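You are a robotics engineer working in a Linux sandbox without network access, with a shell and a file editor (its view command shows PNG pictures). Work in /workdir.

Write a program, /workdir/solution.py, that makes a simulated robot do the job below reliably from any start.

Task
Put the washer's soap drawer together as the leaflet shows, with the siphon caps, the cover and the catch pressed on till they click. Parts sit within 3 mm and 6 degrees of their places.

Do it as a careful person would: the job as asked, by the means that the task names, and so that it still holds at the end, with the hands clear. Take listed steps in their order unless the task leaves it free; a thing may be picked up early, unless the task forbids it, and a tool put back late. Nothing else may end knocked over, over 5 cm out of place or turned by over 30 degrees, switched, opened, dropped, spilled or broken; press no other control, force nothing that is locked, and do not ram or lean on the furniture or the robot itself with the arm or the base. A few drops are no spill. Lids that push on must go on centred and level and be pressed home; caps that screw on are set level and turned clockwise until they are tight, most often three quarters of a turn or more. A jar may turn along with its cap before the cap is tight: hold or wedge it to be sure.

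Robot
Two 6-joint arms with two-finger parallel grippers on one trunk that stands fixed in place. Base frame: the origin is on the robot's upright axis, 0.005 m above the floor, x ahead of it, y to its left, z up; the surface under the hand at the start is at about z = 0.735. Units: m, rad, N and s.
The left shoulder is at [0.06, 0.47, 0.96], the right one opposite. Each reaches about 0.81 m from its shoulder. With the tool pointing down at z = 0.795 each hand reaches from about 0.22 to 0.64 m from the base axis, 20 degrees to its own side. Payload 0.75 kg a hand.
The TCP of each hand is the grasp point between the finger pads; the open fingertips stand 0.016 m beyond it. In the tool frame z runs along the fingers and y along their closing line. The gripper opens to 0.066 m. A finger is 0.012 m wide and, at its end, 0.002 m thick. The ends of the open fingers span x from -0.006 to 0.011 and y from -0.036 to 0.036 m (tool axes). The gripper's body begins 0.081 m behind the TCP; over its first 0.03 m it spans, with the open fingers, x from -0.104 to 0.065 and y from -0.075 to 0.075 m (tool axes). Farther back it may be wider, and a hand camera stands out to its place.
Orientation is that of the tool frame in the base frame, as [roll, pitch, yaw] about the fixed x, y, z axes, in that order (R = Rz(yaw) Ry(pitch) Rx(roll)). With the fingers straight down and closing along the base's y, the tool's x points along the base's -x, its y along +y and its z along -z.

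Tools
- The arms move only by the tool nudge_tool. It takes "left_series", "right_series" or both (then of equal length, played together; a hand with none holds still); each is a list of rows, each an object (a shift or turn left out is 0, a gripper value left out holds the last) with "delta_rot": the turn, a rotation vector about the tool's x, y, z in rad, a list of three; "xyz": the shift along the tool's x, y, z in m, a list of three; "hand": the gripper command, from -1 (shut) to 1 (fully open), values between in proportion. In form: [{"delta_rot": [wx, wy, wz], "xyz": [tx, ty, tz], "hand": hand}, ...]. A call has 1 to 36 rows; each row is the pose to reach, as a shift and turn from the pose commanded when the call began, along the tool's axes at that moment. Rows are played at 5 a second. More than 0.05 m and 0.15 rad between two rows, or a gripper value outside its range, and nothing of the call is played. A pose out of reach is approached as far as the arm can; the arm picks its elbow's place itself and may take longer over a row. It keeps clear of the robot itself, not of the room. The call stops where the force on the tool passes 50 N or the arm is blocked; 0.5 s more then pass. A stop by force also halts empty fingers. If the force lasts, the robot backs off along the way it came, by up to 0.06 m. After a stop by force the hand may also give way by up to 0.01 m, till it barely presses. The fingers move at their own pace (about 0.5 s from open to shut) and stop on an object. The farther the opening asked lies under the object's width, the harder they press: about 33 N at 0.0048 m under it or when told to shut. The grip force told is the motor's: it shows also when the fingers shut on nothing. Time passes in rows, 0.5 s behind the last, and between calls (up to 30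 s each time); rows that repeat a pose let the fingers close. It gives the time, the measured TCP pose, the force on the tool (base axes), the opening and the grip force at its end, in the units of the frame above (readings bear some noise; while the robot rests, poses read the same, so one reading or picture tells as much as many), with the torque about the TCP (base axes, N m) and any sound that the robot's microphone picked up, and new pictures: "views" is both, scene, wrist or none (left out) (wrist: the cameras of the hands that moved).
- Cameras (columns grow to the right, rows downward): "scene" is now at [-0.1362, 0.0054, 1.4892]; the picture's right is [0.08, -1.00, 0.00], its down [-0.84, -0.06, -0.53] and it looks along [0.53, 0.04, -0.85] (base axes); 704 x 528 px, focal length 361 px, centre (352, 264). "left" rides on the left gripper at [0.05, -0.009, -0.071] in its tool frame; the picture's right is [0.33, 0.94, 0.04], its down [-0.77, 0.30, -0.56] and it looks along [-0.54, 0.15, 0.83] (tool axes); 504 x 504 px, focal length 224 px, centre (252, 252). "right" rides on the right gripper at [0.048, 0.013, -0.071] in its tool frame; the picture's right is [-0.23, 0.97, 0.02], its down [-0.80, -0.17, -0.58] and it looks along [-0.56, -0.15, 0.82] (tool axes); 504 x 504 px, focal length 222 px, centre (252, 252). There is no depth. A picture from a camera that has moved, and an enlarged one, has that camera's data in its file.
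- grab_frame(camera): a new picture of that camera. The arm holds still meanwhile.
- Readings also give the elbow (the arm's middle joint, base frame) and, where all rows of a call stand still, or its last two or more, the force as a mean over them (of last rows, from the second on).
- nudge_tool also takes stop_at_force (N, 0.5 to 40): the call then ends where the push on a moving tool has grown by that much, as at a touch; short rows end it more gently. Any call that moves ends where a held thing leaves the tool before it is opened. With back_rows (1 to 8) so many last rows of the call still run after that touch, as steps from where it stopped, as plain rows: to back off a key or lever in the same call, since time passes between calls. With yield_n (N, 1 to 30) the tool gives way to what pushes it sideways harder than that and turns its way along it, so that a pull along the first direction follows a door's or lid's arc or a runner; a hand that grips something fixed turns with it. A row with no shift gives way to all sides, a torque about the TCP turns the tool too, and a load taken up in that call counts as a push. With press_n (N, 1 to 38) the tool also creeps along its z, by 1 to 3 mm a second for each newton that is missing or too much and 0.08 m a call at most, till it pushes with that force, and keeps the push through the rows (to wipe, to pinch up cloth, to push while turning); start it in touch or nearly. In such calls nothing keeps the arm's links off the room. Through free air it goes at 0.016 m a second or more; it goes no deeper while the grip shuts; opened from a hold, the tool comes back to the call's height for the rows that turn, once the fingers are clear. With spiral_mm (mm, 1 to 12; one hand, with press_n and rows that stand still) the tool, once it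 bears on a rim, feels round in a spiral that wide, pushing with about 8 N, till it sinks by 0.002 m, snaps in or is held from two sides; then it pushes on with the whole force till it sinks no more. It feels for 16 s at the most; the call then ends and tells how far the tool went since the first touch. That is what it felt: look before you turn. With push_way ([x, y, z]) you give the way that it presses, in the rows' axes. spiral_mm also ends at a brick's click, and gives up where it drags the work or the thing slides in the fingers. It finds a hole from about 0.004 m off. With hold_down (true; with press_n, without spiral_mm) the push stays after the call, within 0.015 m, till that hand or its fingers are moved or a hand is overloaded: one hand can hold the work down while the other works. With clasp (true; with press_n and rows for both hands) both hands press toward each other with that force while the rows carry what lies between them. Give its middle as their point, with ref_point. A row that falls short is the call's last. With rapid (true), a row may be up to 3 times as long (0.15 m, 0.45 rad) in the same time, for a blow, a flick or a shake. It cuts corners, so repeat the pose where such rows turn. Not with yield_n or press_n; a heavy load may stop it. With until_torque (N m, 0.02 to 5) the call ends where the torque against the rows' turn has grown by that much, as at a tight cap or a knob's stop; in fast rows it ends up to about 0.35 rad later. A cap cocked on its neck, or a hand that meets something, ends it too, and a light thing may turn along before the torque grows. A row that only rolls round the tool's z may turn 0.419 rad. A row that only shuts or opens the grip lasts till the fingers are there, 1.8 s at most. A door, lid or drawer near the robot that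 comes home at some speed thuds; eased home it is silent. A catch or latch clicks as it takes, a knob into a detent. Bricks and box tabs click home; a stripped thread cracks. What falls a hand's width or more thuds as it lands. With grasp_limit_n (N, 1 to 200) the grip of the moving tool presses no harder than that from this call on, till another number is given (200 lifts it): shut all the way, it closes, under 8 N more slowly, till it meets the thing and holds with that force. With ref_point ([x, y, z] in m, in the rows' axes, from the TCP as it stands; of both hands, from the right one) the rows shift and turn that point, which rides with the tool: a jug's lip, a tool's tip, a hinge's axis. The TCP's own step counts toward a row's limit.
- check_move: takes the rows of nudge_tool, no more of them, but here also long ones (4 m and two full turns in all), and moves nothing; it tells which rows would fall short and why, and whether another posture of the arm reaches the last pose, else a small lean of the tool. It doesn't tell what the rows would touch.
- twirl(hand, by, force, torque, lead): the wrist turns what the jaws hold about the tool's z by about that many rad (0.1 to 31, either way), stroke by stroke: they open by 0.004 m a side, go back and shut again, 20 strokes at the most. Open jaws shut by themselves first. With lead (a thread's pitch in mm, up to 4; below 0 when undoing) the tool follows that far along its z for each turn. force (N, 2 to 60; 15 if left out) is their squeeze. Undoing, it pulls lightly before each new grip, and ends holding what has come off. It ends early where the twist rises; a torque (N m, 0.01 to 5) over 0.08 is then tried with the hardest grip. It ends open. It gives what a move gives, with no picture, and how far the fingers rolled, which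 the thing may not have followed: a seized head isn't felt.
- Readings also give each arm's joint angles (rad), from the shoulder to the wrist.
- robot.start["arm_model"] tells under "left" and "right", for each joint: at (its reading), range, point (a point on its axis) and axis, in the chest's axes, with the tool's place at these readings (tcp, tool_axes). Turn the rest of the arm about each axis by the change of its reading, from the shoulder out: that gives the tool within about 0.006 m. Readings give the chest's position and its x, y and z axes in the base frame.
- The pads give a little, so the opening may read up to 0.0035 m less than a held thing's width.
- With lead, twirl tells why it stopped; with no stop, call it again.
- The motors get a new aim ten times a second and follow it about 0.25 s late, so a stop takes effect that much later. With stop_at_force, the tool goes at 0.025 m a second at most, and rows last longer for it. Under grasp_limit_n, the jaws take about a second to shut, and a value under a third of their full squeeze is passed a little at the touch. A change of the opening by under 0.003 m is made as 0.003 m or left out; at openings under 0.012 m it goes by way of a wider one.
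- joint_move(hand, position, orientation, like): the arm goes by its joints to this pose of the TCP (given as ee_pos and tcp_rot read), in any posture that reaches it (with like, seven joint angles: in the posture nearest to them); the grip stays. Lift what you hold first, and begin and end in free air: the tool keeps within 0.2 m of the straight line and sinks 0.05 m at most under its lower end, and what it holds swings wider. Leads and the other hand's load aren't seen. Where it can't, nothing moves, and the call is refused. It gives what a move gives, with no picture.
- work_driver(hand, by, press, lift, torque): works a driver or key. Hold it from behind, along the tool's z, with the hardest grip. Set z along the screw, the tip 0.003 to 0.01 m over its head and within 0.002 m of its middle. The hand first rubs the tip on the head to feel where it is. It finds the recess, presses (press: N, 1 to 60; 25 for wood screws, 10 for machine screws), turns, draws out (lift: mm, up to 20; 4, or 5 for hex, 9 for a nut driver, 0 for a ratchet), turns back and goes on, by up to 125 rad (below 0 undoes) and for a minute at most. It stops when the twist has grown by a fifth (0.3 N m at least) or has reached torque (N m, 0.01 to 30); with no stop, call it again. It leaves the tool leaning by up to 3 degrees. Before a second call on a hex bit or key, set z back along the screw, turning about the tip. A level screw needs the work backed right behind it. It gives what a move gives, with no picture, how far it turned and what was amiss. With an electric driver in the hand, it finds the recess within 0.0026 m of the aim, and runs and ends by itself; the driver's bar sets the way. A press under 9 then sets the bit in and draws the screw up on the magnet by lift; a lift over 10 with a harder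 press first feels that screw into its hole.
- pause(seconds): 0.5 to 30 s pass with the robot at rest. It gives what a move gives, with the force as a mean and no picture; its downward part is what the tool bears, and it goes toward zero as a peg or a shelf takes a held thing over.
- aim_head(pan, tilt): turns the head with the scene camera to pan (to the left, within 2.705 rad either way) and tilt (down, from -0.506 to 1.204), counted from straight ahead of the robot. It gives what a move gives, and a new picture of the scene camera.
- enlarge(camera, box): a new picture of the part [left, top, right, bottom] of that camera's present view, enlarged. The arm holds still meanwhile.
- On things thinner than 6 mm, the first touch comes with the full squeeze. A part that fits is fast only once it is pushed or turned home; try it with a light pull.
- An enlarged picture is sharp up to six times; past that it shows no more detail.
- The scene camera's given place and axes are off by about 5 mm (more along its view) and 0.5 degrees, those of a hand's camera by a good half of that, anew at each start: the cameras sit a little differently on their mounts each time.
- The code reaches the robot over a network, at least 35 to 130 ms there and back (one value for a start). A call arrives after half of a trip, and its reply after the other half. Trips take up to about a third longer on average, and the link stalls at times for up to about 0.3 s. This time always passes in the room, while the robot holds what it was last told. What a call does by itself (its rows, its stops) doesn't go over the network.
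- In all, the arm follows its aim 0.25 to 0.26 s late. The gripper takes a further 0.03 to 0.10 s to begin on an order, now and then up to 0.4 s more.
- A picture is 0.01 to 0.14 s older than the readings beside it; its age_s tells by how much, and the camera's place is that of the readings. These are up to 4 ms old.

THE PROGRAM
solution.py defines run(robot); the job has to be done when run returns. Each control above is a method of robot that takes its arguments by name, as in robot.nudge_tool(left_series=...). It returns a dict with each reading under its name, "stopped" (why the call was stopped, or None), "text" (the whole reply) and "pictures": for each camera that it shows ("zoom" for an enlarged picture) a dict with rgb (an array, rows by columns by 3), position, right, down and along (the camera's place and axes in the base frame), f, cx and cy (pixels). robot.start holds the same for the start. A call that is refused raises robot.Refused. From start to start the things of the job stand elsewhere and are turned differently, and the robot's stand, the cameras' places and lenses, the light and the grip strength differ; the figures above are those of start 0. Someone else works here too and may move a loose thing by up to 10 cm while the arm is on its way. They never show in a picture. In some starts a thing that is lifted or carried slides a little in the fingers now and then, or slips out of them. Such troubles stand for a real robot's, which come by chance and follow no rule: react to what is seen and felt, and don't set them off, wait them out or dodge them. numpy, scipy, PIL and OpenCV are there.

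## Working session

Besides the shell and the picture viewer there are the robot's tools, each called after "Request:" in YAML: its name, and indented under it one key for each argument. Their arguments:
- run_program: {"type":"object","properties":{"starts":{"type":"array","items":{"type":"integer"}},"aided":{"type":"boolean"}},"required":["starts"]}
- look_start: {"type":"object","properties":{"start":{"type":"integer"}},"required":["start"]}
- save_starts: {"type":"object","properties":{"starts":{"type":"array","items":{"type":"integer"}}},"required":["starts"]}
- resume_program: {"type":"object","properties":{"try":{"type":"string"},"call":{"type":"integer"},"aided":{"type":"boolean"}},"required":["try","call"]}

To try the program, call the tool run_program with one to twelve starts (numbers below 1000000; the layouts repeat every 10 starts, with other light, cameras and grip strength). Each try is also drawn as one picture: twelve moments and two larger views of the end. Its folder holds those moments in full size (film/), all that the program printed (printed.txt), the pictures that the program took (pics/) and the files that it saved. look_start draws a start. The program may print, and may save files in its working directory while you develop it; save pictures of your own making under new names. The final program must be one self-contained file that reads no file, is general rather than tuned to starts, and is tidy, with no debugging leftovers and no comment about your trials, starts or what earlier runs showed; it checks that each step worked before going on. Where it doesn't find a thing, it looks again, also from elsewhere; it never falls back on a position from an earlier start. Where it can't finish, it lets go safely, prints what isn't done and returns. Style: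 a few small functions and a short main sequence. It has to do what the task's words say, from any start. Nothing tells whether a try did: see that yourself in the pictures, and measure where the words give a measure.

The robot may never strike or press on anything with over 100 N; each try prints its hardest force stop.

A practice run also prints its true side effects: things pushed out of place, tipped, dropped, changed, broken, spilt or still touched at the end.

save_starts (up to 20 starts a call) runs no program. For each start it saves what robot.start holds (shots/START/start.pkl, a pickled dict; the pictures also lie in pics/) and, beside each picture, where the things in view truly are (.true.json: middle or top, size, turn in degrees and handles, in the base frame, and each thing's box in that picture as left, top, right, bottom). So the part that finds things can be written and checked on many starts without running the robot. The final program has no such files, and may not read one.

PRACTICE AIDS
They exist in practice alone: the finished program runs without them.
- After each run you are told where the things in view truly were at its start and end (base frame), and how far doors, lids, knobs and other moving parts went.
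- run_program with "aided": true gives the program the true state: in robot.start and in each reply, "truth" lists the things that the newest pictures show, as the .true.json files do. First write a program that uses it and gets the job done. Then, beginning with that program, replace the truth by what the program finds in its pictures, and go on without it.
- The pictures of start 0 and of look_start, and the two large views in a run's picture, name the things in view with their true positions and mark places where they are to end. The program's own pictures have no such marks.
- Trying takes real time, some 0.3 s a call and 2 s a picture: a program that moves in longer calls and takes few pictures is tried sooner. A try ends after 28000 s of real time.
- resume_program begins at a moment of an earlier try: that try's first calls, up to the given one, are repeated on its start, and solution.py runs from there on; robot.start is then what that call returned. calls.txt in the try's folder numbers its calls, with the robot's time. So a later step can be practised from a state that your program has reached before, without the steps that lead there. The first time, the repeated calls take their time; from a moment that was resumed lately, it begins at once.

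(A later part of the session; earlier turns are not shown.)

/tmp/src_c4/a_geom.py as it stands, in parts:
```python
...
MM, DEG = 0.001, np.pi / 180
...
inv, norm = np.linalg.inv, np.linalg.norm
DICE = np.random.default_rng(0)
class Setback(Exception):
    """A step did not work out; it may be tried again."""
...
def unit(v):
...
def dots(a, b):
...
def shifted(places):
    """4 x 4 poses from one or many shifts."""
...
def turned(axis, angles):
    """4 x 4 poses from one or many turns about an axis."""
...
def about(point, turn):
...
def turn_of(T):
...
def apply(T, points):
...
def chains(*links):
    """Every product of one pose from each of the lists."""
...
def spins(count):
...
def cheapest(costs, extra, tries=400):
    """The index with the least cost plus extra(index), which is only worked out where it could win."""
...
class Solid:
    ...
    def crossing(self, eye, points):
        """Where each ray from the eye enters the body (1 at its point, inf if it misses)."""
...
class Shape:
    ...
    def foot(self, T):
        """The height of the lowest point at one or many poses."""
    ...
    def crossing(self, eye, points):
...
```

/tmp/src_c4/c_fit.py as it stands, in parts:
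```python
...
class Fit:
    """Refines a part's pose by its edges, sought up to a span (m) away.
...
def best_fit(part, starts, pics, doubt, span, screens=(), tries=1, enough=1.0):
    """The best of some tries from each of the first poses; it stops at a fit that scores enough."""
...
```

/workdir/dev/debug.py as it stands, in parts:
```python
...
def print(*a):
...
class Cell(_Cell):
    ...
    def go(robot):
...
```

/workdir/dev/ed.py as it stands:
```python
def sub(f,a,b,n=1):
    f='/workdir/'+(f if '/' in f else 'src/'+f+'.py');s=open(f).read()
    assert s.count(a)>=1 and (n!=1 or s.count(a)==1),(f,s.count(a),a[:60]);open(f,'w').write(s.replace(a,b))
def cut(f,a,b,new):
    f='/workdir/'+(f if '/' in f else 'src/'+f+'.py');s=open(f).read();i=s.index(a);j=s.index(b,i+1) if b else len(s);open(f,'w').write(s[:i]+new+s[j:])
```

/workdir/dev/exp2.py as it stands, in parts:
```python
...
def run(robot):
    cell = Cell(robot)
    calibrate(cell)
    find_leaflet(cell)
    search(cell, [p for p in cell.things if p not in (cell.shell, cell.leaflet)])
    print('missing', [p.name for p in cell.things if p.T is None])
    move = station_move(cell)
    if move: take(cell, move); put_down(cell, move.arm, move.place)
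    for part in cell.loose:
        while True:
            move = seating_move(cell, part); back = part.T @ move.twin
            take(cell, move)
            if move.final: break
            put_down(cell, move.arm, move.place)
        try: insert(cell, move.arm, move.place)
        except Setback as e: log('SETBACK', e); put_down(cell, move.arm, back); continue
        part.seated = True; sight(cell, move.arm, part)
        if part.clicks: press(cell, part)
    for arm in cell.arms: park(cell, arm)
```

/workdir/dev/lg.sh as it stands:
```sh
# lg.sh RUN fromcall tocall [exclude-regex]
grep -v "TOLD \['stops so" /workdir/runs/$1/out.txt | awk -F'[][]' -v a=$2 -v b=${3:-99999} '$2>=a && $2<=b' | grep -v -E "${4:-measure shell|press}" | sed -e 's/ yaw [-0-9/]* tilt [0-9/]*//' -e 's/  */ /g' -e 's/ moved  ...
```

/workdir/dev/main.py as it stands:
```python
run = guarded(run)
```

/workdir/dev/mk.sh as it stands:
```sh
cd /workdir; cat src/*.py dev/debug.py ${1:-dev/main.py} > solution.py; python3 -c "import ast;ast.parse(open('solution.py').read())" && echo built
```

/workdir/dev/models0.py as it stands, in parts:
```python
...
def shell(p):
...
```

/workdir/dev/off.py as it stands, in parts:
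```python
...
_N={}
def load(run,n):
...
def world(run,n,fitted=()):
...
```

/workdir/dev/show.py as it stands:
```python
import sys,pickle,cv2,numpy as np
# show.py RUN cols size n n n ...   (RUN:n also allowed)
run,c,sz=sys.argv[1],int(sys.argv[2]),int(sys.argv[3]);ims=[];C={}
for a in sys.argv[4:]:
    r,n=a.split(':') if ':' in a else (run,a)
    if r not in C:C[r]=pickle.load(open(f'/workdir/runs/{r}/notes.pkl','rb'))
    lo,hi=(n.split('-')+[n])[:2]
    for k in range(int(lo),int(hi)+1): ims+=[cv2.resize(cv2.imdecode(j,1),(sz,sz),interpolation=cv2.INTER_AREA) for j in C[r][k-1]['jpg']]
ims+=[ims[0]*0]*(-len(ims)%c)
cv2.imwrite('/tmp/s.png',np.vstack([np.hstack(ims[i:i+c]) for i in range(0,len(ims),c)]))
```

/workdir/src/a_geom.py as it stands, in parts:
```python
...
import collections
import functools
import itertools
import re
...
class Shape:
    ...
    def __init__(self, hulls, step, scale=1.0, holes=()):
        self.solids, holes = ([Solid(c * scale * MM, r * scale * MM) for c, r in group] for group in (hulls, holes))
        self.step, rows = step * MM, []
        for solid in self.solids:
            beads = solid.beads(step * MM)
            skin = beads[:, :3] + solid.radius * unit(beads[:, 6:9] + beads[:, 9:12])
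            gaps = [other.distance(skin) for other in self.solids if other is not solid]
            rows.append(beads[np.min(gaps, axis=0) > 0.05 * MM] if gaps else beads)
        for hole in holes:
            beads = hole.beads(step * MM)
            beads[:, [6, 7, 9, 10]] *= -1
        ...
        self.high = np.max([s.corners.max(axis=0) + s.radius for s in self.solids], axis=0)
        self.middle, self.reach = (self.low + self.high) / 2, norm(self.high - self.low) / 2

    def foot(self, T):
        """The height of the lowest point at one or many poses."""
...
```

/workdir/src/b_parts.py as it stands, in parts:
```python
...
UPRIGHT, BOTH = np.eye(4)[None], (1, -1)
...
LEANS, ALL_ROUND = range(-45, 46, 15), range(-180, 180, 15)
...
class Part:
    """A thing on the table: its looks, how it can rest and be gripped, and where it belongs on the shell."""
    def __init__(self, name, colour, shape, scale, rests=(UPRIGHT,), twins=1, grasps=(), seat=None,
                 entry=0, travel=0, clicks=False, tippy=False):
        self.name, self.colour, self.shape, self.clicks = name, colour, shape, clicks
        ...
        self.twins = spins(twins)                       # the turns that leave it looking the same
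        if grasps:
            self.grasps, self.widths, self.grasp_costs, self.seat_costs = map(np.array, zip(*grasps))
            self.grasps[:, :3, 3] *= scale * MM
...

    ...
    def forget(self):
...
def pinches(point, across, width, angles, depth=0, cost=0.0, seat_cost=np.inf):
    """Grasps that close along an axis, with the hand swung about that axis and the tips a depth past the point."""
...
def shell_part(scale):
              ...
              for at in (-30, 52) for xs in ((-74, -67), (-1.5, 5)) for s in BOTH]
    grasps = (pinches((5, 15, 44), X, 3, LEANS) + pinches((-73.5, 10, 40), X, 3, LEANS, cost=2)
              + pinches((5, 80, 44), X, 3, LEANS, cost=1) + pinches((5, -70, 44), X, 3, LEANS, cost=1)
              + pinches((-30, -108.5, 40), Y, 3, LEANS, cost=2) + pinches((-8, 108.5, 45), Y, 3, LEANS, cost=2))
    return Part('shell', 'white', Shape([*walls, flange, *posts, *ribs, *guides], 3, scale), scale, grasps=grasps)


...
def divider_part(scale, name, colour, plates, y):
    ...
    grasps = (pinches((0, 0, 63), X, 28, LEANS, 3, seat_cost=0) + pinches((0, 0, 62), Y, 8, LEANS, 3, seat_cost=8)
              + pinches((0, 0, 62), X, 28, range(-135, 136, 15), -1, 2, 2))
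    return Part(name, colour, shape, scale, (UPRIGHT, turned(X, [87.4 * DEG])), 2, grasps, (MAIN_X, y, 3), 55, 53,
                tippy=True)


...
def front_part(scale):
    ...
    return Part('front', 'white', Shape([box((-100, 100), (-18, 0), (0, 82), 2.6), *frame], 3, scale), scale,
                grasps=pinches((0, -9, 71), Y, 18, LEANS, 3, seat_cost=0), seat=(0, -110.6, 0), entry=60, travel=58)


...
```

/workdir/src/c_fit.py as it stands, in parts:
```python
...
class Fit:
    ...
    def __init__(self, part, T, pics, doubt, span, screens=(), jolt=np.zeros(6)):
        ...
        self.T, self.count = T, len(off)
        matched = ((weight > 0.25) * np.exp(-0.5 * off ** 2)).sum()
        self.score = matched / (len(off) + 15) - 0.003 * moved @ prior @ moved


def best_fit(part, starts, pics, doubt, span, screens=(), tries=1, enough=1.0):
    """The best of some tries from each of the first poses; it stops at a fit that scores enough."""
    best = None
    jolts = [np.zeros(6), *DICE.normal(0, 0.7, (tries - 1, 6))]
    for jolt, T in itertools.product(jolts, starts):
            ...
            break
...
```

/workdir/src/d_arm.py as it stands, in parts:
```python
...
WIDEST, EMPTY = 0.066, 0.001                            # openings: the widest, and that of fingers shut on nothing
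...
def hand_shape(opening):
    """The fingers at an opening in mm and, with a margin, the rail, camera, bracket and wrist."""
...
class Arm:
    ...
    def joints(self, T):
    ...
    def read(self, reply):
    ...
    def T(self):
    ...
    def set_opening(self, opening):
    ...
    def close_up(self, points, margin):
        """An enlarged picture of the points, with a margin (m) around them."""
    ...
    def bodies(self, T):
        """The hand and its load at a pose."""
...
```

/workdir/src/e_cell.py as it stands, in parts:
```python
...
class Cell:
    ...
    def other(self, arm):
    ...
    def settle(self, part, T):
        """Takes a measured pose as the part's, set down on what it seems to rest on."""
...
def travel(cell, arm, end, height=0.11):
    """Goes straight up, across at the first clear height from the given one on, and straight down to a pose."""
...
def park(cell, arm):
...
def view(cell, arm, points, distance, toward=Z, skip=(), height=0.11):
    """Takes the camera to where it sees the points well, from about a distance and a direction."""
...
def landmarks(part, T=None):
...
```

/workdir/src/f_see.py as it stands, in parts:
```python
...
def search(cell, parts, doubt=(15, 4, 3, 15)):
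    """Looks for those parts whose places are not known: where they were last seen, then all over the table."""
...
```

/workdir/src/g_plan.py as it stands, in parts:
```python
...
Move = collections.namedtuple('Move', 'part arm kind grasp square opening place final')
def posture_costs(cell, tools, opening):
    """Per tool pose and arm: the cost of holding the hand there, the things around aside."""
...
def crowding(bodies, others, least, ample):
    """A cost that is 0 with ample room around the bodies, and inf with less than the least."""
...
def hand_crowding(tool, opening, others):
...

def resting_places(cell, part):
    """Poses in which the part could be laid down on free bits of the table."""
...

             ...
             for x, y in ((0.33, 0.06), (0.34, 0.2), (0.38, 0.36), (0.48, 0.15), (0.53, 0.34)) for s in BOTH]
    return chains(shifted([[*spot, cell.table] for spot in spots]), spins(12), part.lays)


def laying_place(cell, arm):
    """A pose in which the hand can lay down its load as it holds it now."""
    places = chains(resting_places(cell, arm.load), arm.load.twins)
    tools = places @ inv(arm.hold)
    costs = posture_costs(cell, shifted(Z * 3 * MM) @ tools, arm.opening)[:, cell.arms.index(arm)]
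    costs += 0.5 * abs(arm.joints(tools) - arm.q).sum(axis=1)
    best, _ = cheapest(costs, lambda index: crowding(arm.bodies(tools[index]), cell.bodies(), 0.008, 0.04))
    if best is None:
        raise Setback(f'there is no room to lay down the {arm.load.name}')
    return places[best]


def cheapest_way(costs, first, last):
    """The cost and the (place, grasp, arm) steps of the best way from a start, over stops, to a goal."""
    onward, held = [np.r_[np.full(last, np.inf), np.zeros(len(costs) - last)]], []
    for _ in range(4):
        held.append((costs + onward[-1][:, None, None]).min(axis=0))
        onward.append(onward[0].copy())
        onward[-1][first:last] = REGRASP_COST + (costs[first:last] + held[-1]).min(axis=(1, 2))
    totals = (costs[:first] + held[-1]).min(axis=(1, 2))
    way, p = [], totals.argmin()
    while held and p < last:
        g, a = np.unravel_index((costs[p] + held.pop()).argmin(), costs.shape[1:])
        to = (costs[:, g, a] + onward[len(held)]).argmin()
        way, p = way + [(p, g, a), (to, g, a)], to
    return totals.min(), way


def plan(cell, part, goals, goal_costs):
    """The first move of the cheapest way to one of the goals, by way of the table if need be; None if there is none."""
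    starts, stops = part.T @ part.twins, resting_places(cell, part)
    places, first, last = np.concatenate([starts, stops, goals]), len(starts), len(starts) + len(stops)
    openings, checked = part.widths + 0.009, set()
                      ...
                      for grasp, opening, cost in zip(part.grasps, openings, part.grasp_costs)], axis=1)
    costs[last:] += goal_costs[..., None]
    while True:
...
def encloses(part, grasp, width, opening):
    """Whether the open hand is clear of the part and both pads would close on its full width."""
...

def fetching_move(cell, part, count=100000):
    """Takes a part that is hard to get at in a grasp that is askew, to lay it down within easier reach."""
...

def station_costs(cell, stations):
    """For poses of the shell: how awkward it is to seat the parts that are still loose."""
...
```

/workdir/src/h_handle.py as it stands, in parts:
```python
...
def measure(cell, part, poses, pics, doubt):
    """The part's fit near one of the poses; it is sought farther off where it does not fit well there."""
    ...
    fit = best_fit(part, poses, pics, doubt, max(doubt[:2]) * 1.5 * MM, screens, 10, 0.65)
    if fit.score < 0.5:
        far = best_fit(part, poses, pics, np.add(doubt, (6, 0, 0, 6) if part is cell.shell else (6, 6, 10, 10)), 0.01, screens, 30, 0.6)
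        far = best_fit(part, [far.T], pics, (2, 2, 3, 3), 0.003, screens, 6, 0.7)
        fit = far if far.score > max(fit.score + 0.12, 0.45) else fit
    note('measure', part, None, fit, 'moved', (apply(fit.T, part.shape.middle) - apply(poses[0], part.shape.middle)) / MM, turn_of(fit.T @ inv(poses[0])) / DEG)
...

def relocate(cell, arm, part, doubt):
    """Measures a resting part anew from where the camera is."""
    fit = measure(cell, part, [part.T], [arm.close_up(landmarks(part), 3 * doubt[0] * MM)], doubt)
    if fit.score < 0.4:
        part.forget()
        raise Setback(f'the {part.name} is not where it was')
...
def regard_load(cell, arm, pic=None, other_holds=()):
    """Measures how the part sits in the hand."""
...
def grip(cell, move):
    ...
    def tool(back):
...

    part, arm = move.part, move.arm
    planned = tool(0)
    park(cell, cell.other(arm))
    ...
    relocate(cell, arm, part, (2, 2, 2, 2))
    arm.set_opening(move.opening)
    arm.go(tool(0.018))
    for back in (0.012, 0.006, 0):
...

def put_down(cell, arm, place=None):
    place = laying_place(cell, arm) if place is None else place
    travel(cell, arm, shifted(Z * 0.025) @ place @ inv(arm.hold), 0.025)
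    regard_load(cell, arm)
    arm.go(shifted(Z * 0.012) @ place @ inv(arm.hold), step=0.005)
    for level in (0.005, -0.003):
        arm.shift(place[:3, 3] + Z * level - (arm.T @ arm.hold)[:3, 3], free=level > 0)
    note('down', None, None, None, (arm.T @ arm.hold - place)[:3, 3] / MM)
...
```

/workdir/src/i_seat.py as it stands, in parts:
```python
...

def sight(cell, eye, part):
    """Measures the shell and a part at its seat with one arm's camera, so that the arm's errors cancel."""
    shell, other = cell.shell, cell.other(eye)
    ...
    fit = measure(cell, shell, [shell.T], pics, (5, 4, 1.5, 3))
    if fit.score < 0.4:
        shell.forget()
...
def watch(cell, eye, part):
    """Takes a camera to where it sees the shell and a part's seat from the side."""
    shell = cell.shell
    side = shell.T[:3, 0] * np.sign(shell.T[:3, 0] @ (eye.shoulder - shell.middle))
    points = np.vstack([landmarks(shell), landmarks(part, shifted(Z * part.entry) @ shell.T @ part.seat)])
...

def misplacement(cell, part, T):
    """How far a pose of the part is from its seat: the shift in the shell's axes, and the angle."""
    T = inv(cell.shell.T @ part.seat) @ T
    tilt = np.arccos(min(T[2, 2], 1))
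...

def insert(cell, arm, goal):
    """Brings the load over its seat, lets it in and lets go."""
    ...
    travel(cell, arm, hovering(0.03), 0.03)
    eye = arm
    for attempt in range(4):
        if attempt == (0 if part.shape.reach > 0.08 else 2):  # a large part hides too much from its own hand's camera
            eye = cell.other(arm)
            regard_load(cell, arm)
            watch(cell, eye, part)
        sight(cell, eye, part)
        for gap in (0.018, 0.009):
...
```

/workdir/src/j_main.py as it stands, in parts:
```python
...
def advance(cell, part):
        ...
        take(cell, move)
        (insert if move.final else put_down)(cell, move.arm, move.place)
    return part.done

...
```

View /tmp/s.png

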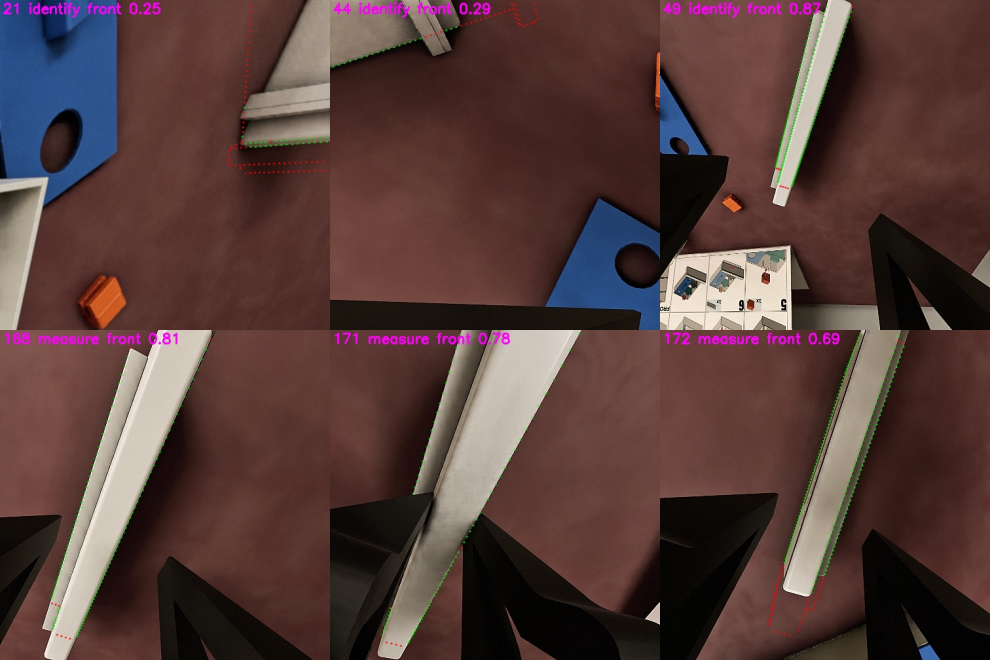

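```bash
cd /workdir && python3 - <<'E'
exec(open('dev/ed.py').read())
cut('c_fit',"        matched = ((weight > 0.25)","\n\ndef best_fit",'''        matched = (weight > 0.25) * np.exp(-0.5 * off ** 2)
        ends = (unit(J[:, :3]) @ T[:3, :3] @ part.shape.lengthwise) ** 2  # few edges fix a long part's length
        self.score = (0.67 * matched.sum() / (len(off) + 15) + 0.33 * matched @ ends / (ends.sum() + 0.5)
                      - 0.003 * moved @ prior @ moved)
''')
sub('a_geom',"        self.middle, self.reach = (self.low + self.high) / 2, norm(self.high - self.low) / 2\n",
"        self.middle, self.reach = (self.low + self.high) / 2, norm(self.high - self.low) / 2\n        self.lengthwise = np.eye(3)[np.argmax(self.high - self.low)]\n")
cut('c_fit',"    best = None\n    jolts","\n\n# ----",'''    fits = []
    for jolt in [np.zeros(6), *DICE.normal(0, 0.7, (tries - 1, 6))]:
        fits += [Fit(part, T, pics, doubt, span, screens, jolt) for T in starts]
        best = max(fits, key=lambda fit: fit.score)
        if best.score >= enough:
            break
    return best
''')
cut('h_handle',"    if fit.score < 0.5:\n        far","        far = best_fit(part, [far.T]",'''    if fit.score < 0.62:
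        reach = part.shape.reach
        along = fit.T @ shifted(np.outer(np.linspace(-0.4, 0.4, 7) * reach, part.shape.lengthwise))
        wider = (6, 0, 0, 6) if part is cell.shell else (6, 6, min(10, 0.5 / reach), min(10, 0.5 / reach))
        far = best_fit(part, [*poses[:1], *poses, *along], pics, np.add(doubt, wider), 0.01, screens, 8, 0.65)
''')
sub('h_handle',"far.score > max(fit.score + 0.12, 0.45)","far.score > max(fit.score + 0.1, 0.45)")
cut('h_handle',"def relocate(","    if fit.score < 0.4:",'''def relocate(cell, arm, part, doubt):
    """Measures a resting part anew from where the camera is."""
    pics = [arm.close_up(landmarks(part), 3 * doubt[0] * MM)]
    fit = max((measure(cell, part, [part.T @ T], pics, doubt) for T in part.likenesses), key=lambda fit: fit.score)
''')
sub('b_parts',"clicks=False, tippy=False):","clicks=False, tippy=False, likenesses=UPRIGHT):")
sub('b_parts',"        if grasps:\n","        self.likenesses = likenesses                    # and those that it could be mistaken for\n        if grasps:\n")
sub('b_parts',"seat=(0, -110.6, 0), entry=60, travel=58)","seat=(0, -110.6, 0), entry=60, travel=58,\n                likenesses=[about(-Y * 9 * scale * MM, Z * turn) for turn in (0, np.pi)])")
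sub('b_parts',"pinches((0, -9, 71), Y, 18, LEANS, 3, seat_cost=0)","pinches((0, -9, 72), Y, 18, LEANS, 2, seat_cost=0)")
cut('b_parts',"    grasps = (pinches((5, 15, 44)","    return Part('shell'",'''    grasps = (pinches((5, 23, 44), X, 3, LEANS[2:5]) + pinches((5, 80, 44), X, 3, LEANS[2:5], cost=1)
              + pinches((5, -70, 44), X, 3, LEANS[1:6], cost=1) + pinches((-73.5, 10, 42), X, 3, LEANS[1:6], cost=2)
              + pinches((73.5, -50, 42), X, 3, LEANS[1:6], cost=3) + pinches((73.5, 50, 42), X, 3, LEANS[1:6], cost=3)
              + pinches((-34, -108.5, 43), Y, 3, LEANS[1:6], cost=2) + pinches((39, 108.5, 44), Y, 3, LEANS[1:6], cost=2))
''')
sub('b_parts',"range(-135, 136, 15), -1, 2, 2)","range(-90, 91, 15), -1, 2, 2)")
cut('h_handle',"    part, arm = move.part, move.arm\n    planned","    arm.set_opening(move.opening)\n",'''    def check(doubt):
        relocate(cell, arm, part, doubt)
        if norm((tool(0) - planned)[:3, 3]) > 0.02 or norm(turn_of(tool(0) @ inv(planned)) * [2, 2, 1]) > 10 * DEG:
            raise Setback(f'the {part.name} does not lie as planned')

    part, arm = move.part, move.arm
    planned = tool(0)
    park(cell, cell.other(arm))
    arm.set_opening(move.opening + 0.014)
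    travel(cell, arm, tool(0.06))
    check((6, 4, 3, 6))
    part.grasp_costs[move.kind] += 1.5                  # so that a grasp that fails is not tried for ever
    arm.go(tool(0.028))
    check((2, 2, 2, 2))
''')
cut('i_seat',"    side = shell.T[:3, 0] *","\n\ndef misplacement",'''    side = np.array([0.7, 0.3, 0] if abs(part.seat[1, 3]) > 0.08 else [0.3, 0.65, 0]) + DICE.normal(0, 0.15, 3)
    side *= np.sign(apply(inv(shell.T), eye.shoulder))
    points = np.vstack([landmarks(shell), landmarks(part, shifted(Z * part.entry) @ shell.T @ part.seat)])
    view(cell, eye, points, 0.24, Z + shell.T[:3, :3] @ side, [shell, part])
''')
cut('i_seat',"        if attempt == (0 if","        sight(cell, eye, part)\n        for gap",'''        if attempt >= 2 or part.shape.reach > 0.08:    # a large part hides too much from its own hand's camera
            eye = cell.other(arm)
            watch(cell, eye, part)
''')
E
cat > dev/refit.py <<'E'
# refit.py every RUN... : re-measures logged pictures from the logged pose; shows score shifts and jumps
exec(open('/workdir/dev/off.py').read())
import time
R=collections.defaultdict(list)
for run in sys.argv[2:]:
    load(run,1)
    for n,d in enumerate(_N[run],1):
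        if d['what']!='measure' or n%int(sys.argv[1]): continue
        cell,P,d,pics=world(run,n); p=P[d['part']]
        for pic in pics:
            o=max(cell.arms,key=lambda a:norm((a.T@a.mount-pic.T)[:3,3])); pic.riders.append((hand_shape(round(o.opening/MM)),inv(pic.T)@o.T))
        t=time.time(); f=measure(cell,p,[d['T']],pics,(5,4,1.5,3) if p is cell.shell else (2,2,3,3)); j=norm(apply(f.T,p.shape.middle)-apply(d['T'],p.shape.middle))/MM
        R[p.name[-5:]].append((d['score'],f.score,j,time.time()-t))
        if j>3: print(run,n,p.name,f"{d['score']:.2f} {f.score:.2f} jump {j:.0f}")
for k,v in R.items(): v=np.array(v); print(k,len(v),'old',np.percentile(v[:,0],[0,10,50]),'new',np.percentile(v[:,1],[0,10,50]),'time',v[:,3].mean().round(2))
E
(timeout 500 python3 dev/refit.py 4 029_start27 029_start30 > /tmp/a.txt &  timeout 500 python3 dev/refit.py 4 029_start35 029_start29 > /tmp/b.txt; wait); cat /tmp/a.txt /tmp/b.txt
```

```text
shell 40 old [0.68 0.7  0.77] new [0.6  0.63 0.72] time 0.31
r cap 10 old [0.55 0.56 0.68] new [0.62 0.62 0.71] time 0.06
t cap 2 old [0.63 0.65 0.72] new [0.72 0.73 0.78] time 0.02
cover 2 old [0.79 0.8  0.83] new [0.79 0.8  0.84] time 0.02
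comb 6 old [0.58 0.59 0.64] new [0.58 0.58 0.63] time 0.2
gate 5 old [0.52 0.55 0.63] new [0.55 0.55 0.63] time 0.11
catch 8 old [0.53 0.61 0.71] new [0.57 0.67 0.77] time 0.04
front 6 old [0.69 0.74 0.83] new [0.48 0.51 0.85] time 0.17
shell 24 old [0.68 0.74 0.83] new [0.43 0.6  0.71] time 0.68
r cap 10 old [0.5  0.54 0.72] new [0.57 0.59 0.75] time 0.06
cover 8 old [0.69 0.71 0.76] new [0.7  0.73 0.8 ] time 0.02
gate 5 old [0.6  0.66 0.76] new [0.65 0.7  0.78] time 0.05
catch 27 old [0.49 0.62 0.73] new [0.58 0.64 0.76] time 0.04
front 17 old [0.68 0.69 0.79] new [0.69 0.72 0.81] time 0.02
t cap 2 old [0.81 0.81 0.81] new [0.83 0.83 0.84] time 0.01
comb 3 old [0.59 0.6  0.63] new [0.59 0.6  0.62] time 0.37Traceback (most recent call last):
  File "<stdin>", line 9, in <module>
  File "<string>", line 5, in cut
ValueError: substring not found
```

```bash
cd /workdir && python3 - <<'E'
exec(open('dev/ed.py').read())
cut('c_fit',"        ends = (unit(J","\n\ndef best_fit",'''        self.score = matched.sum() / (len(off) + 15)
        if part.shape.slender:                          # the few edges at its ends count for a third
            ends = (unit(J[:, :3]) @ T[:3, :3] @ part.shape.lengthwise) ** 2
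            self.score += (matched @ ends / (ends.sum() + 0.5) - self.score) / 3
        self.score -= 0.003 * moved @ prior @ moved
''')
sub('a_geom',"        self.lengthwise = np.eye(3)[np.argmax(self.high - self.low)]\n","        size = self.high - self.low\n        self.lengthwise, self.slender = np.eye(3)[size.argmax()], size.max() > 1.5 * np.median(size)\n")
cut('c_fit',"    best = None\n    jolts",None,'''    fits = []
    for jolt in [np.zeros(6), *DICE.normal(0, 0.7, (tries - 1, 6))]:
        fits += [Fit(part, T, pics, doubt, span, screens, jolt) for T in starts]
        best = max(fits, key=lambda fit: fit.score)
        if best.score >= enough:
            break
    return best


''')
cut('h_handle',"    if fit.score < 0.5:\n        far","        far = best_fit(part, [far.T]",'''    if fit.score < (0.64 if part.shape.slender else 0.52):
        reach = part.shape.reach
        along = fit.T @ shifted(np.outer(np.linspace(-0.4, 0.4, 7) * reach * part.shape.slender, part.shape.lengthwise))
        wider = (6, 0, 0, 6) if part is cell.shell else (6, 6, min(10, 0.5 / reach), min(10, 0.5 / reach))
        far = best_fit(part, [*poses, *np.unique(along, axis=0)], pics, np.add(doubt, wider), 0.01, screens, 12, 0.64)
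''')
sub('h_handle',"far.score > max(fit.score + 0.12, 0.45)","far.score > max(fit.score + 0.1, 0.45)")
cut('h_handle',"def relocate(","    if fit.score < 0.4:",'''def relocate(cell, arm, part, doubt):
    """Measures a resting part anew from where the camera is."""
    pics = [arm.close_up(landmarks(part), 3 * doubt[0] * MM)]
    fit = max((measure(cell, part, [part.T @ T], pics, doubt) for T in part.likenesses), key=lambda fit: fit.score)
''')
sub('b_parts',"clicks=False, tippy=False):","clicks=False, tippy=False, likenesses=UPRIGHT):")
sub('b_parts',"        if grasps:\n","        self.likenesses = likenesses                    # and those that it could be mistaken for\n        if grasps:\n")
sub('b_parts',"seat=(0, -110.6, 0), entry=60, travel=58)","seat=(0, -110.6, 0), entry=60, travel=58,\n                likenesses=[about(-Y * 9 * scale * MM, Z * turn) for turn in (0, np.pi)])")
sub('b_parts',"pinches((0, -9, 71), Y, 18, LEANS, 3, seat_cost=0)","pinches((0, -9, 72), Y, 18, LEANS, 2, seat_cost=0)")
cut('b_parts',"    grasps = (pinches((5, 15, 44)","    return Part('shell'",'''    grasps = (pinches((5, 23, 44), X, 3, LEANS[2:5]) + pinches((5, 80, 44), X, 3, LEANS[2:5], cost=1)
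              + pinches((5, -70, 44), X, 3, LEANS[1:6], cost=1) + pinches((-73.5, 10, 42), X, 3, LEANS[1:6], cost=2)
              + pinches((73.5, -50, 42), X, 3, LEANS[1:6], cost=3) + pinches((73.5, 50, 42), X, 3, LEANS[1:6], cost=3)
              + pinches((-34, -108.5, 43), Y, 3, LEANS[1:6], cost=2) + pinches((39, 108.5, 44), Y, 3, LEANS[1:6], cost=2))
''')
sub('b_parts',"range(-135, 136, 15), -1, 2, 2)","range(-90, 91, 15), -1, 2, 2)")
cut('h_handle',"    part, arm = move.part, move.arm\n    planned","    arm.set_opening(move.opening)\n",'''    def check(doubt):
        relocate(cell, arm, part, doubt)
        if norm((tool(0) - planned)[:3, 3]) > 0.02 or norm(turn_of(tool(0) @ inv(planned)) * [2, 2, 1]) > 10 * DEG:
            raise Setback(f'the {part.name} does not lie as planned')

    part, arm = move.part, move.arm
    planned = tool(0)
    park(cell, cell.other(arm))
    arm.set_opening(move.opening + 0.014)
    travel(cell, arm, tool(0.06))
    check((6, 4, 3, 6))
    part.grasp_costs[move.kind] += 1.5                  # so that a grasp that fails is not tried for ever
    arm.go(tool(0.028))
    check((2, 2, 2, 2))
''')
cut('i_seat',"    side = shell.T[:3, 0] *","\n\ndef misplacement",'''    side = np.array([0.7, 0.3, 0] if abs(part.seat[1, 3]) > 0.08 else [0.3, 0.65, 0]) + DICE.normal(0, 0.15, 3)
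    side *= np.sign(apply(inv(shell.T), eye.shoulder))
    points = np.vstack([landmarks(shell), landmarks(part, shifted(Z * part.entry) @ shell.T @ part.seat)])
    view(cell, eye, points, 0.24, Z + shell.T[:3, :3] @ side, [shell, part])
''')
cut('i_seat',"        if attempt == (0 if","        sight(cell, eye, part)\n        for gap",'''        if attempt >= 2 or part.shape.reach > 0.08:    # a large part hides too much from its own hand's camera
            eye = cell.other(arm)
            watch(cell, eye, part)
''')
sub('i_seat',"    eye = arm\n    for attempt","    regard_load(cell, arm)\n    eye = arm\n    for attempt")
E
cat > /tmp/t.py <<'E'
exec(open('dev/off.py').read())
import time
for run,ns in (('029_start27',(49,168,169,170,171,172,173,174,177)),('029_start21',(21,146,147,148,151,152,153))):
  for n in ns:
    cell,P,d,pics=world(run,n); p=P[d['part']]; t=time.time()
    fs=[measure(cell,p,[d['T']@T],pics,(6,4,3,6)) for T in p.likenesses]
    print(n,p.name,f"{d['score']:.2f}",*[f"{f.score:.2f} {(apply(f.T,p.shape.middle)-apply(d['T'],p.shape.middle))/MM}" for f in fs],f'{time.time()-t:.1f}')
for run in ('029_start28','029_start29','029_start30','029_start35','029_start36','028_start20','028_start22','028_start23','028_start24'):
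    load(run,1); out=[]
    for n in [n for n,d in enumerate(_N[run],1) if d['part']=='front' and d['what']=='measure'][:2]:
        cell,P,d,pics=world(run,n); p=P['front']; out+=[[round(measure(cell,p,[d['T']@T],pics,(6,4,3,6)).score,2) for T in p.likenesses]]
    print(run,np.array(out).ravel())
E
python3 /tmp/t.py;  W=150 sh dev/lg.sh 029_start26 345 392 "station"
```

```text
49 front 0.87 0.85 [ 27.36 -15.55  -0.38] 0.44 [ 2.   -1.07  4.22] 1.5
168 front 0.81 0.89 [ 27.45 -15.27   0.01] 0.42 [4.52 7.66 0.15] 2.4
169 front 0.82 0.81 [ 26.33 -15.2   -0.64] 0.46 [-5.17  6.55 -3.95] 2.4
170 front 0.72 0.60 [ 26.76 -16.73  -2.36] 0.46 [0.36 2.   1.79] 3.7
171 front 0.78 0.59 [ 9.63 17.45  1.26] 0.61 [0.79 2.89 8.03] 3.6
172 front 0.69 0.85 [13.49 22.98 -2.45] 0.67 [ 12.97  14.7  -26.31] 0.9
173 front 0.70 0.85 [13.21 22.46 -2.84] 0.61 [ 14.    11.12 -18.63] 2.6
174 front 0.66 0.82 [12.63 21.89 -2.15] 0.52 [15.25 13.91 -5.85] 2.4
177 front 0.50 0.83 [  4.21 -24.29  -0.88] 0.73 [ 13.15 -22.79  -1.29] 0.8
21 front 0.80 0.85 [-0.1  -0.18  0.13] 0.81 [-3.66  4.26 -6.17] 0.0
146 front 0.52 0.53 [-1.54 -3.62  3.8 ] 0.69 [ 2.5  -4.46  2.08] 2.1
147 front 0.62 0.56 [-0.18 -1.27  1.61] 0.80 [-1.86  5.75 -7.55] 1.8
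148 front 0.62 0.53 [-0.09  0.66  0.56] 0.82 [-1.26  5.32 -6.73] 2.0
151 front 0.60 0.60 [-4.89 -6.45 -7.97] 0.76 [  3.59 -12.61  -6.1 ] 2.3
152 front 0.63 0.60 [-0.2  -1.01  1.89] 0.66 [ 9.02 -5.45 -0.46] 2.1
153 front 0.62 0.52 [-0.39 -1.45  1.58] 0.78 [12.64 -3.25 -6.06] 2.4
029_start28 [0.87 0.64 0.82 0.52]
029_start29 [0.89 0.59 0.87 0.63]
029_start30 [0.83 0.58 0.88 0.52]
029_start35 [0.85 0.59 0.81 0.56]
029_start36 [0.74 0.72 0.79 0.69]
028_start20 [0.77 0.54 0.73 0.56]
028_start22 [0.77 0.49 0.68 0.34]
028_start23 [0.9  0.61 0.82 0.41]
028_start24 [0.84 0.58 0.79 0.55]
[345] #103 measure shell 0.87/814 err[4 1 0]
[345] #104 measure comb 0.65/186 err[4 1 -1]
[345] sight comb right [0.1 -1.5 0.9 -1.7 0.5 -0.5] [-3.6 -1.2 1.] TRUE [0.7 -2.3 0.3]
[345] STEP gate
[345] plan gate right 0.357 4 [(6, 0, 0.2, 0, [0.46, -0.31]), (6, 0, 0.2, 0, [0.32, -0.07])]
[348] #105 measure gate 0.86/198 err[4 0 -1]
[350] #106 measure gate 0.86/209 err[4 0 0]
[355] at grasp gate [-0.08 -0.12 0.21]
[356] closed gate 26 36.2
[358] #107 measure gate 0.78/186 err[4 0 0]
[359] TOLD [] stopped in row 19 (right hand): the held thing left the tool; the commanded pose is now the measured one
[359] Setback: the right arm stopped: stopped in row 19 (right hand): the held thing left the tool; the commanded pose is now the measured one.
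[360] STEP gate
[364] #108 identify gate 0.16/191 err[12 11 -25] 0.136 
[372] #109 identify gate 0.24/101 err[11 -8 -23] 0.193 
[374] #110 identify gate 0.20/112 err[6 19 -25] 0.134 
[379] #111 identify gate 0.19/183 err[-13 8 -23] 0.174 
[380] #112 identify gate 0.29/168 err[-1 -8 -21] 0.266 
[384] #113 identify gate 0.37/99 err[1 -7 -24] 0.314 
[384] #114 identify gate 0.76/241 err[2 0 -1] 0.713 anyhow
[384] Setback: no hand gets at the gate.
[384] STEP gate
[387] #115 identify gate 0.31/193 err[3 -10 -14] 0.297 
[392] #116 identify gate 0.33/192 err[4 -8 -19] 0.316 
[392] #117 identify gate 0.78/250 err[4 0 -3] 0.73 anyhow
[392] Setback: no hand gets at the gate.
[392] STEP gate
```

```bash
cd /workdir && python3 dev/show.py 029_start26 2 420 114 117; grep -E "^(35[5-9]|360) " runs/029_start26/calls.txt; grep -E "^(10[4-9]) " runs/028_start20/calls.txt; grep -h "moved" runs/02[89]*/out.txt | grep -v shell | python3 -c "
import sys,re,numpy as np
for l in sys.stdin:
    a=re.findall(r'\[([^\]]*)\]',l); m=np.array(a[-2].split(),float); r=np.array(a[-1].split(),float)
    if np.linalg.norm(r)>7 and float(re.search(r' (\d\.\d\d)/',l)[1] if re.search(r' (\d\.\d\d)/',l) else 0)>.55: print(re.sub(' +',' ',re.sub(r'err.*moved','',l.strip())))
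" | head -20
```

```text
355 645.3 s nudge_tool
356 646.9 s nudge_tool
357 648.9 s nudge_tool
358 649.0 s enlarge
359 653.8 s nudge_tool
360 655.6 s nudge_tool
104 229.1 s nudge_tool
105 230.6 s nudge_tool
106 232.6 s nudge_tool
107 232.7 s enlarge
108 238.5 s nudge_tool
109 240.3 s nudge_tool
[487] #135 measure front 0.68/72 [ 4.76 -0.47 1.3 ] [ -1.34 -10.82 2.66]
[503] #154 measure front 0.65/120 [ 5.01 -1.65 -4.55] [-3.58 -8.12 -0.73]
[552] #175 measure front 0.58/199 [-2.08 -0.07 7.52] [-0.14 7.08 -0.21]
[231] #69 measure front cap 0.73/103 [ 0.15 -0.27 -6.52] [-5.4 -9.39 -0.13]
[422] #126 measure catch 0.75/114 [-2.51 -0.24 0.96] [-0.25 0.68 11.85]
```

View /tmp/s.png

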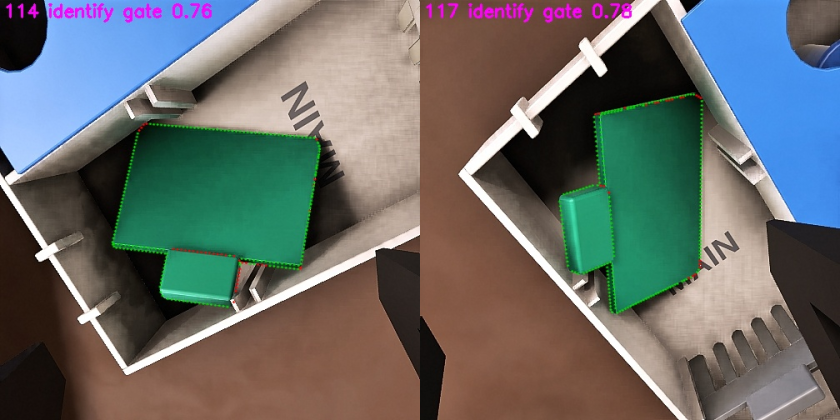

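```bash
cd /workdir && python3 - <<'E'
exec(open('dev/ed.py').read())
sub('h_handle',"    fit = max((measure(cell, part, [part.T @ T], pics, doubt) for T in part.likenesses), key=lambda fit: fit.score)\n",
"    fits = [measure(cell, part, [part.T @ T], pics, doubt) for T in part.likenesses]\n    fit = max(fits, key=lambda fit: fit.score + 0.04 * (fit is fits[0]))\n")
cut('g_plan',"def laying_place(","def cheapest_way(",'''def laying_place(cell, arm):
    """A pose in which the hand can lay down its load as it holds it now; tilted, if it cannot be level."""
    part = arm.load
    for tilt in np.array([0, 10, 25, 45, 65]) * DEG:
        tilts = spins(8) @ turned(X, tilt) @ inv(spins(8)) if tilt else UPRIGHT
        places = chains(resting_places(cell, part, tilts), part.twins[::1 + (tilt > 0) * len(part.twins) // 8])
        tools = places @ inv(arm.hold)
        costs = posture_costs(cell, shifted(Z * 3 * MM) @ tools, arm.opening)[:, cell.arms.index(arm)]
        costs += 0.5 * abs(arm.joints(tools) - arm.q).sum(axis=1)
        best, _ = cheapest(costs, lambda index: crowding(arm.bodies(tools[index]), cell.bodies(), 0.008, 0.04))
        if best is not None:
            return places[best]
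    raise Setback(f'there is no room to lay down the {part.name}')


def seating_place(cell, arm):
    """The best of the poses in which the hand can seat its load as it holds it now; None if there is none."""
    places = seat_poses(cell, arm.load)
    tools = places @ inv(arm.hold)
    costs = posture_costs(cell, tools, arm.opening)[:, cell.arms.index(arm)]
    best, cost = cheapest(costs, lambda index: crowding(arm.bodies(tools[index])[:1], cell.bodies(), 0.5 * MM, 0.008))
    return None if best is None else places[best]


''')
sub('g_plan',"def resting_places(cell, part):","def resting_places(cell, part, tilts=UPRIGHT):")
sub('g_plan',"    return chains(shifted([[*spot, cell.table] for spot in spots]), spins(12), part.lays)\n",
'''    lays = chains(tilts, part.lays)
    return chains(shifted([[*spot, cell.table] for spot in spots]), spins(12), shifted(np.outer(-part.shape.foot(lays), Z)) @ lays)


def seat_poses(cell, part):
    """The poses in which the part is let go over its seat."""
    return cell.shell.T @ shifted(Z * (part.entry - part.travel)) @ part.seat @ part.twins
''')
cut('g_plan',"def fetching_move(","def station_costs(",'''def thin_spots(part, count=400):
    """Grasps at random spots of the part, wherever it has two parallel faces close enough together."""
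    grasps = []
    for solid, across in zip(DICE.choice(part.shape.solids, count), itertools.cycle((X, Y, Z))):
        point = DICE.dirichlet(np.full(len(solid.corners), 4 / len(solid.corners))) @ solid.corners
        patch = point + 1.5 * MM * np.cross(across, np.vstack([np.eye(3), -np.eye(3)]))
        a, b = (0.1 * (1 - np.minimum(part.shape.crossing(point + 0.1 * s * across, patch), 2)) for s in BOTH)
        if np.ptp(a + b) < 0.7 * MM and 0 < a[0] + b[0] < 0.05:
            cost = 5 + 50 * norm(point - part.shape.middle)
            grasps += pinches(point + across * (a[0] - b[0]) / 2, across, a[0] + b[0], ALL_ROUND, 0.003, cost)
    return grasps


def fetching_move(cell, part, grasps, widths, grasp_costs, count=100000):
    """Takes a part that is hard to get at askew of one of the grasps, to lay it down within easier reach."""
    def drawbacks(index):
        i = index // 2
        cost = hand_crowding(tools[i], openings[i], others)
        return cost if cost < np.inf and encloses(part, inv(part.T) @ tools[i], widths[kinds[i]], openings[i]) else np.inf

    kinds, others = DICE.integers(len(grasps), size=count), cell.bodies(part)
    skew, lean, twist = DICE.uniform(-1, 1, (3, count)) * np.array([[45], [8], [46]]) * DEG * DICE.integers(2, size=(3, count))
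    slides = DICE.uniform(-0.009, 0.009, (count, 3)) * [1, 0, 1] * DICE.uniform(0.3, 1, (count, 1))
    squares = DICE.choice(part.twins, count) @ grasps[kinds] @ turned(Y, lean) @ shifted(slides)
    tools = part.T @ squares @ turned(X, skew)
    tools[:, :3, :3] = (turned(Z, twist) @ tools)[:, :3, :3]
    askew = np.arccos(np.minimum(dots(tools[:, :, 1], (part.T @ squares)[:, :, 1]), 1))
    openings = np.minimum(widths[kinds] / np.cos(askew) + 0.009 + 0.014 * askew, WIDEST)
    stuck = (hand_shape(0).foot(chains(part.lays, part.twins[::1 + len(part.twins) // 5])[:, None] @ squares) < 0).all(axis=0)
    costs = posture_costs(cell, tools, 0) + (14 * askew + 400 * norm(slides, axis=1) + 5 * stuck + grasp_costs[kinds])[:, None]
    costs[tools[:, 2, 3] - abs(tools[:, 2, 1]) * openings / 2 - abs(tools[:, 2, 0]) * 0.005 < cell.table + 1.5 * MM] = np.inf
    best, total = cheapest(costs.ravel(), drawbacks, 5000)
    if best is None:
        return None
    i, a = divmod(best, 2)
    note('fetch', part, None, None, cell.arms[a].name, total, kinds[i], skew[i] / DEG, twist[i] / DEG, slides[i] / MM, squares[i][:3, 3] / MM, widths[kinds[i]] / MM)
    return Move(part, cell.arms[a], kinds[i] % len(part.grasps), inv(part.T) @ tools[i], squares[i], openings[i], None, False)


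def seating_move(cell, part):
    """The next move toward the part's seat: in a proper grasp if possible, else in any that gets hold of it."""
    cell.settle(part, part.T)
    move = (plan(cell, part) or fetching_move(cell, part, part.grasps, part.widths, part.grasp_costs)
            or fetching_move(cell, part, *list(map(np.array, zip(*thin_spots(part))))[:3]))
    if move is None:
        part.forget()
        raise Setback(f'no hand gets at the {part.name}')
    return move


''')
sub('g_plan',"def plan(cell, part, goals, goal_costs):","def plan(cell, part):")
sub('g_plan',"the cheapest way to one of the goals, by way","the part's cheapest way to its seat, by way")
sub('g_plan',"np.concatenate([starts, stops, goals])","np.concatenate([starts, stops, seat_poses(cell, part)])")
sub('g_plan',"costs[last:] += goal_costs[..., None]","costs[last:] += part.seat_costs[:, None]")
cut('h_handle',"def put_down(","    arm.go(shifted(Z * 0.012)",'''def put_down(cell, arm, place=None):
    if place is None or np.isinf(posture_costs(cell, shifted(Z * 4 * MM) @ place @ inv(arm.hold), arm.opening)[cell.arms.index(arm)]):
        place = laying_place(cell, arm)
    travel(cell, arm, shifted(Z * 0.025) @ place @ inv(arm.hold), 0.025)
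    with contextlib.suppress(Setback):
        regard_load(cell, arm)
''')
sub('a_geom',"import functools\n","import contextlib\nimport functools\n")
sub('j_main',"        (insert if move.final else put_down)(cell, move.arm, move.place)\n",
'''        if move.final:
            insert(cell, move.arm)
        else:
            put_down(cell, move.arm, move.place)
''')
cut('i_seat',"def insert(","    regard_load(cell, arm)\n    eye",'''def insert(cell, arm):
    """Brings the load over its seat, lets it in and lets go."""
    def hovering(gap):
        return shifted(Z * (part.travel + gap)) @ seat_poses(cell, part)[twin] @ inv(arm.hold)

    part, twin, arm.snapped = arm.load, seating_twin(cell, arm), False
    travel(cell, arm, hovering(0.03), 0.03)
''')
cut('g_plan',"def seating_place(","def cheapest_way(",'''def seating_twin(cell, arm):
    """Which way round the hand can best seat its load as it holds it now."""
    tools = seat_poses(cell, arm.load) @ inv(arm.hold)
    costs = posture_costs(cell, tools, arm.opening)[:, cell.arms.index(arm)]
    hand = hand_shape(round(arm.opening / MM) + 11)
    best, _ = cheapest(costs, lambda index: crowding([(hand, tools[index])], cell.bodies(), -MM, 0.01))
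    if best is None:
        raise Setback(f'the {arm.load.name} cannot be seated as it sits in the hand')
    return best


''')
E
cat > dev/droptest.py <<'E'
exec(open('/workdir/dev/off.py').read())
import time
def note(w,p,a,b,*m): print('  ',w,*[f'{x:.1f}' if isinstance(x,float) else x for x in m][:8])
cell,P,d,pics=world('029_start26',117)
def tryit(name,T):
    p=P[name]; old=p.T; p.T=T; t=time.time(); print(name)
    try:
        m=seating_move(cell,p)
        if m.place is None:
            m.arm.load,m.arm.hold=p,inv(m.square); m.arm.opening=m.opening-.01; m.arm.reading=m.arm.joints(p.T@m.grasp)
            try: L=laying_place(cell,m.arm); print('   lay tilt',np.arccos(L[2,2])/DEG,L[:3,3])
            finally: m.arm.load=None
    except Setback as e: print('  ',e)
    print(f'   {time.time()-t:.0f}s'); p.T=old
tryit('gate',d['T'])
def on(name,R,xy=(.5,.15)):
    s=P[name].shape; T=turned(Z,.7)@R@shifted(-s.middle); return shifted([*xy,cell.table-s.foot(T)])@T
cell.shell.fitted.remove(P['cover'])
tryit('front',on('front',turned(X,np.pi/2))); tryit('front',on('front',turned(X,-np.pi/2)))
tryit('cover',on('cover',turned(Y,np.pi))); tryit('cover',on('cover',turned(Y,152*DEG)))
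E
python3 dev/droptest.py
```

```text
gate
   fetch right 16.1 4834 -0.0 18.4 [ 2.02  0.   -2.86] [ 0.   -1.25 56.23] 27.2
   lay tilt 87.4 [ 0.56 -0.09  0.73]
   14s
front
   fetch left 12.9 1369 -0.0 0.0 [ 0.58 -0.   -0.65] [-15.77   1.94  60.14] 3.9
   lay tilt 10.000000000000012 [0.37 0.26 0.74]
   1s
front
   no hand gets at the front
   2s
cover
   fetch left 26.7 563 41.7 -0.0 [ 4.2  -0.   -3.27] [-27.15  30.07   8.73] 1.9
   lay tilt 25.000000000000004 [0.37 0.26 0.77]
   5s
cover
   fetch left 22.6 3011 40.4 0.0 [-0.52  0.   -2.46] [ 1.33 -2.83 16.49] 17.5
   lay tilt 25.000000000000004 [0.37 0.26 0.77]
   3s
```

```bash
cd /workdir && echo "run = resumed('029_start26', 360)" > dev/res.py && sh dev/mk.sh dev/res.py
```

```text
built
```

Request:
resume_program:
  try: "029_start26"
  call: 360
  aided: true

```text
start 26: the program ran to its end; ended at 1239 s after 305 calls; force stops 0; side effects: none; picture: runs/030_start26/film.png
truly, at the start (base frame, m): soap drawer shell middle [0.486, -0.011, 0.762], turned -1.0 degrees; liquid gate middle [0.456, -0.308, 0.777], turned 98.0 degrees; powder comb middle [0.494, -0.284, 0.777], turned 87.0 degrees; drawer front middle [0.665, 0.26, 0.772], turned 77.0 degrees; siphon cap middle [0.381, -0.333, 0.743], turned -125.0 degrees; siphon cap middle [0.593, -0.287, 0.743], turned -142.0 degrees; softener cover middle [0.489, 0.296, 0.745], turned 138.0 degrees; drawer catch middle [0.502, -0.446, 0.738], turned -171.0 degrees; slotted board middle [0.5, -0.325, 0.745], turned -83.0 degrees
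truly, at the end (base frame, m): soap drawer shell middle [0.322, 0.155, 0.762], turned 118.0 degrees; liquid gate middle [0.294, 0.103, 0.771], turned 118.0 degrees; powder comb middle [0.364, 0.14, 0.771], turned 118.0 degrees; drawer front middle [0.422, 0.207, 0.772], turned 118.0 degrees; siphon cap middle [0.261, 0.165, 0.76], turned -35.0 degrees; softener cover middle [0.305, 0.189, 0.796], turned -62.0 degrees; drawer catch middle [0.246, 0.077, 0.79], turned -63.0 degrees; slotted board middle [0.5, -0.325, 0.745], turned -83.0 degrees
Setback: no hand gets at the gate.
Setback: the right arm stopped: stopped in row 7 (right hand): the held thing left the tool; the commanded pose is now the measured one.
Setback: the gate is not where it was.
The soap drawer is assembled.
```

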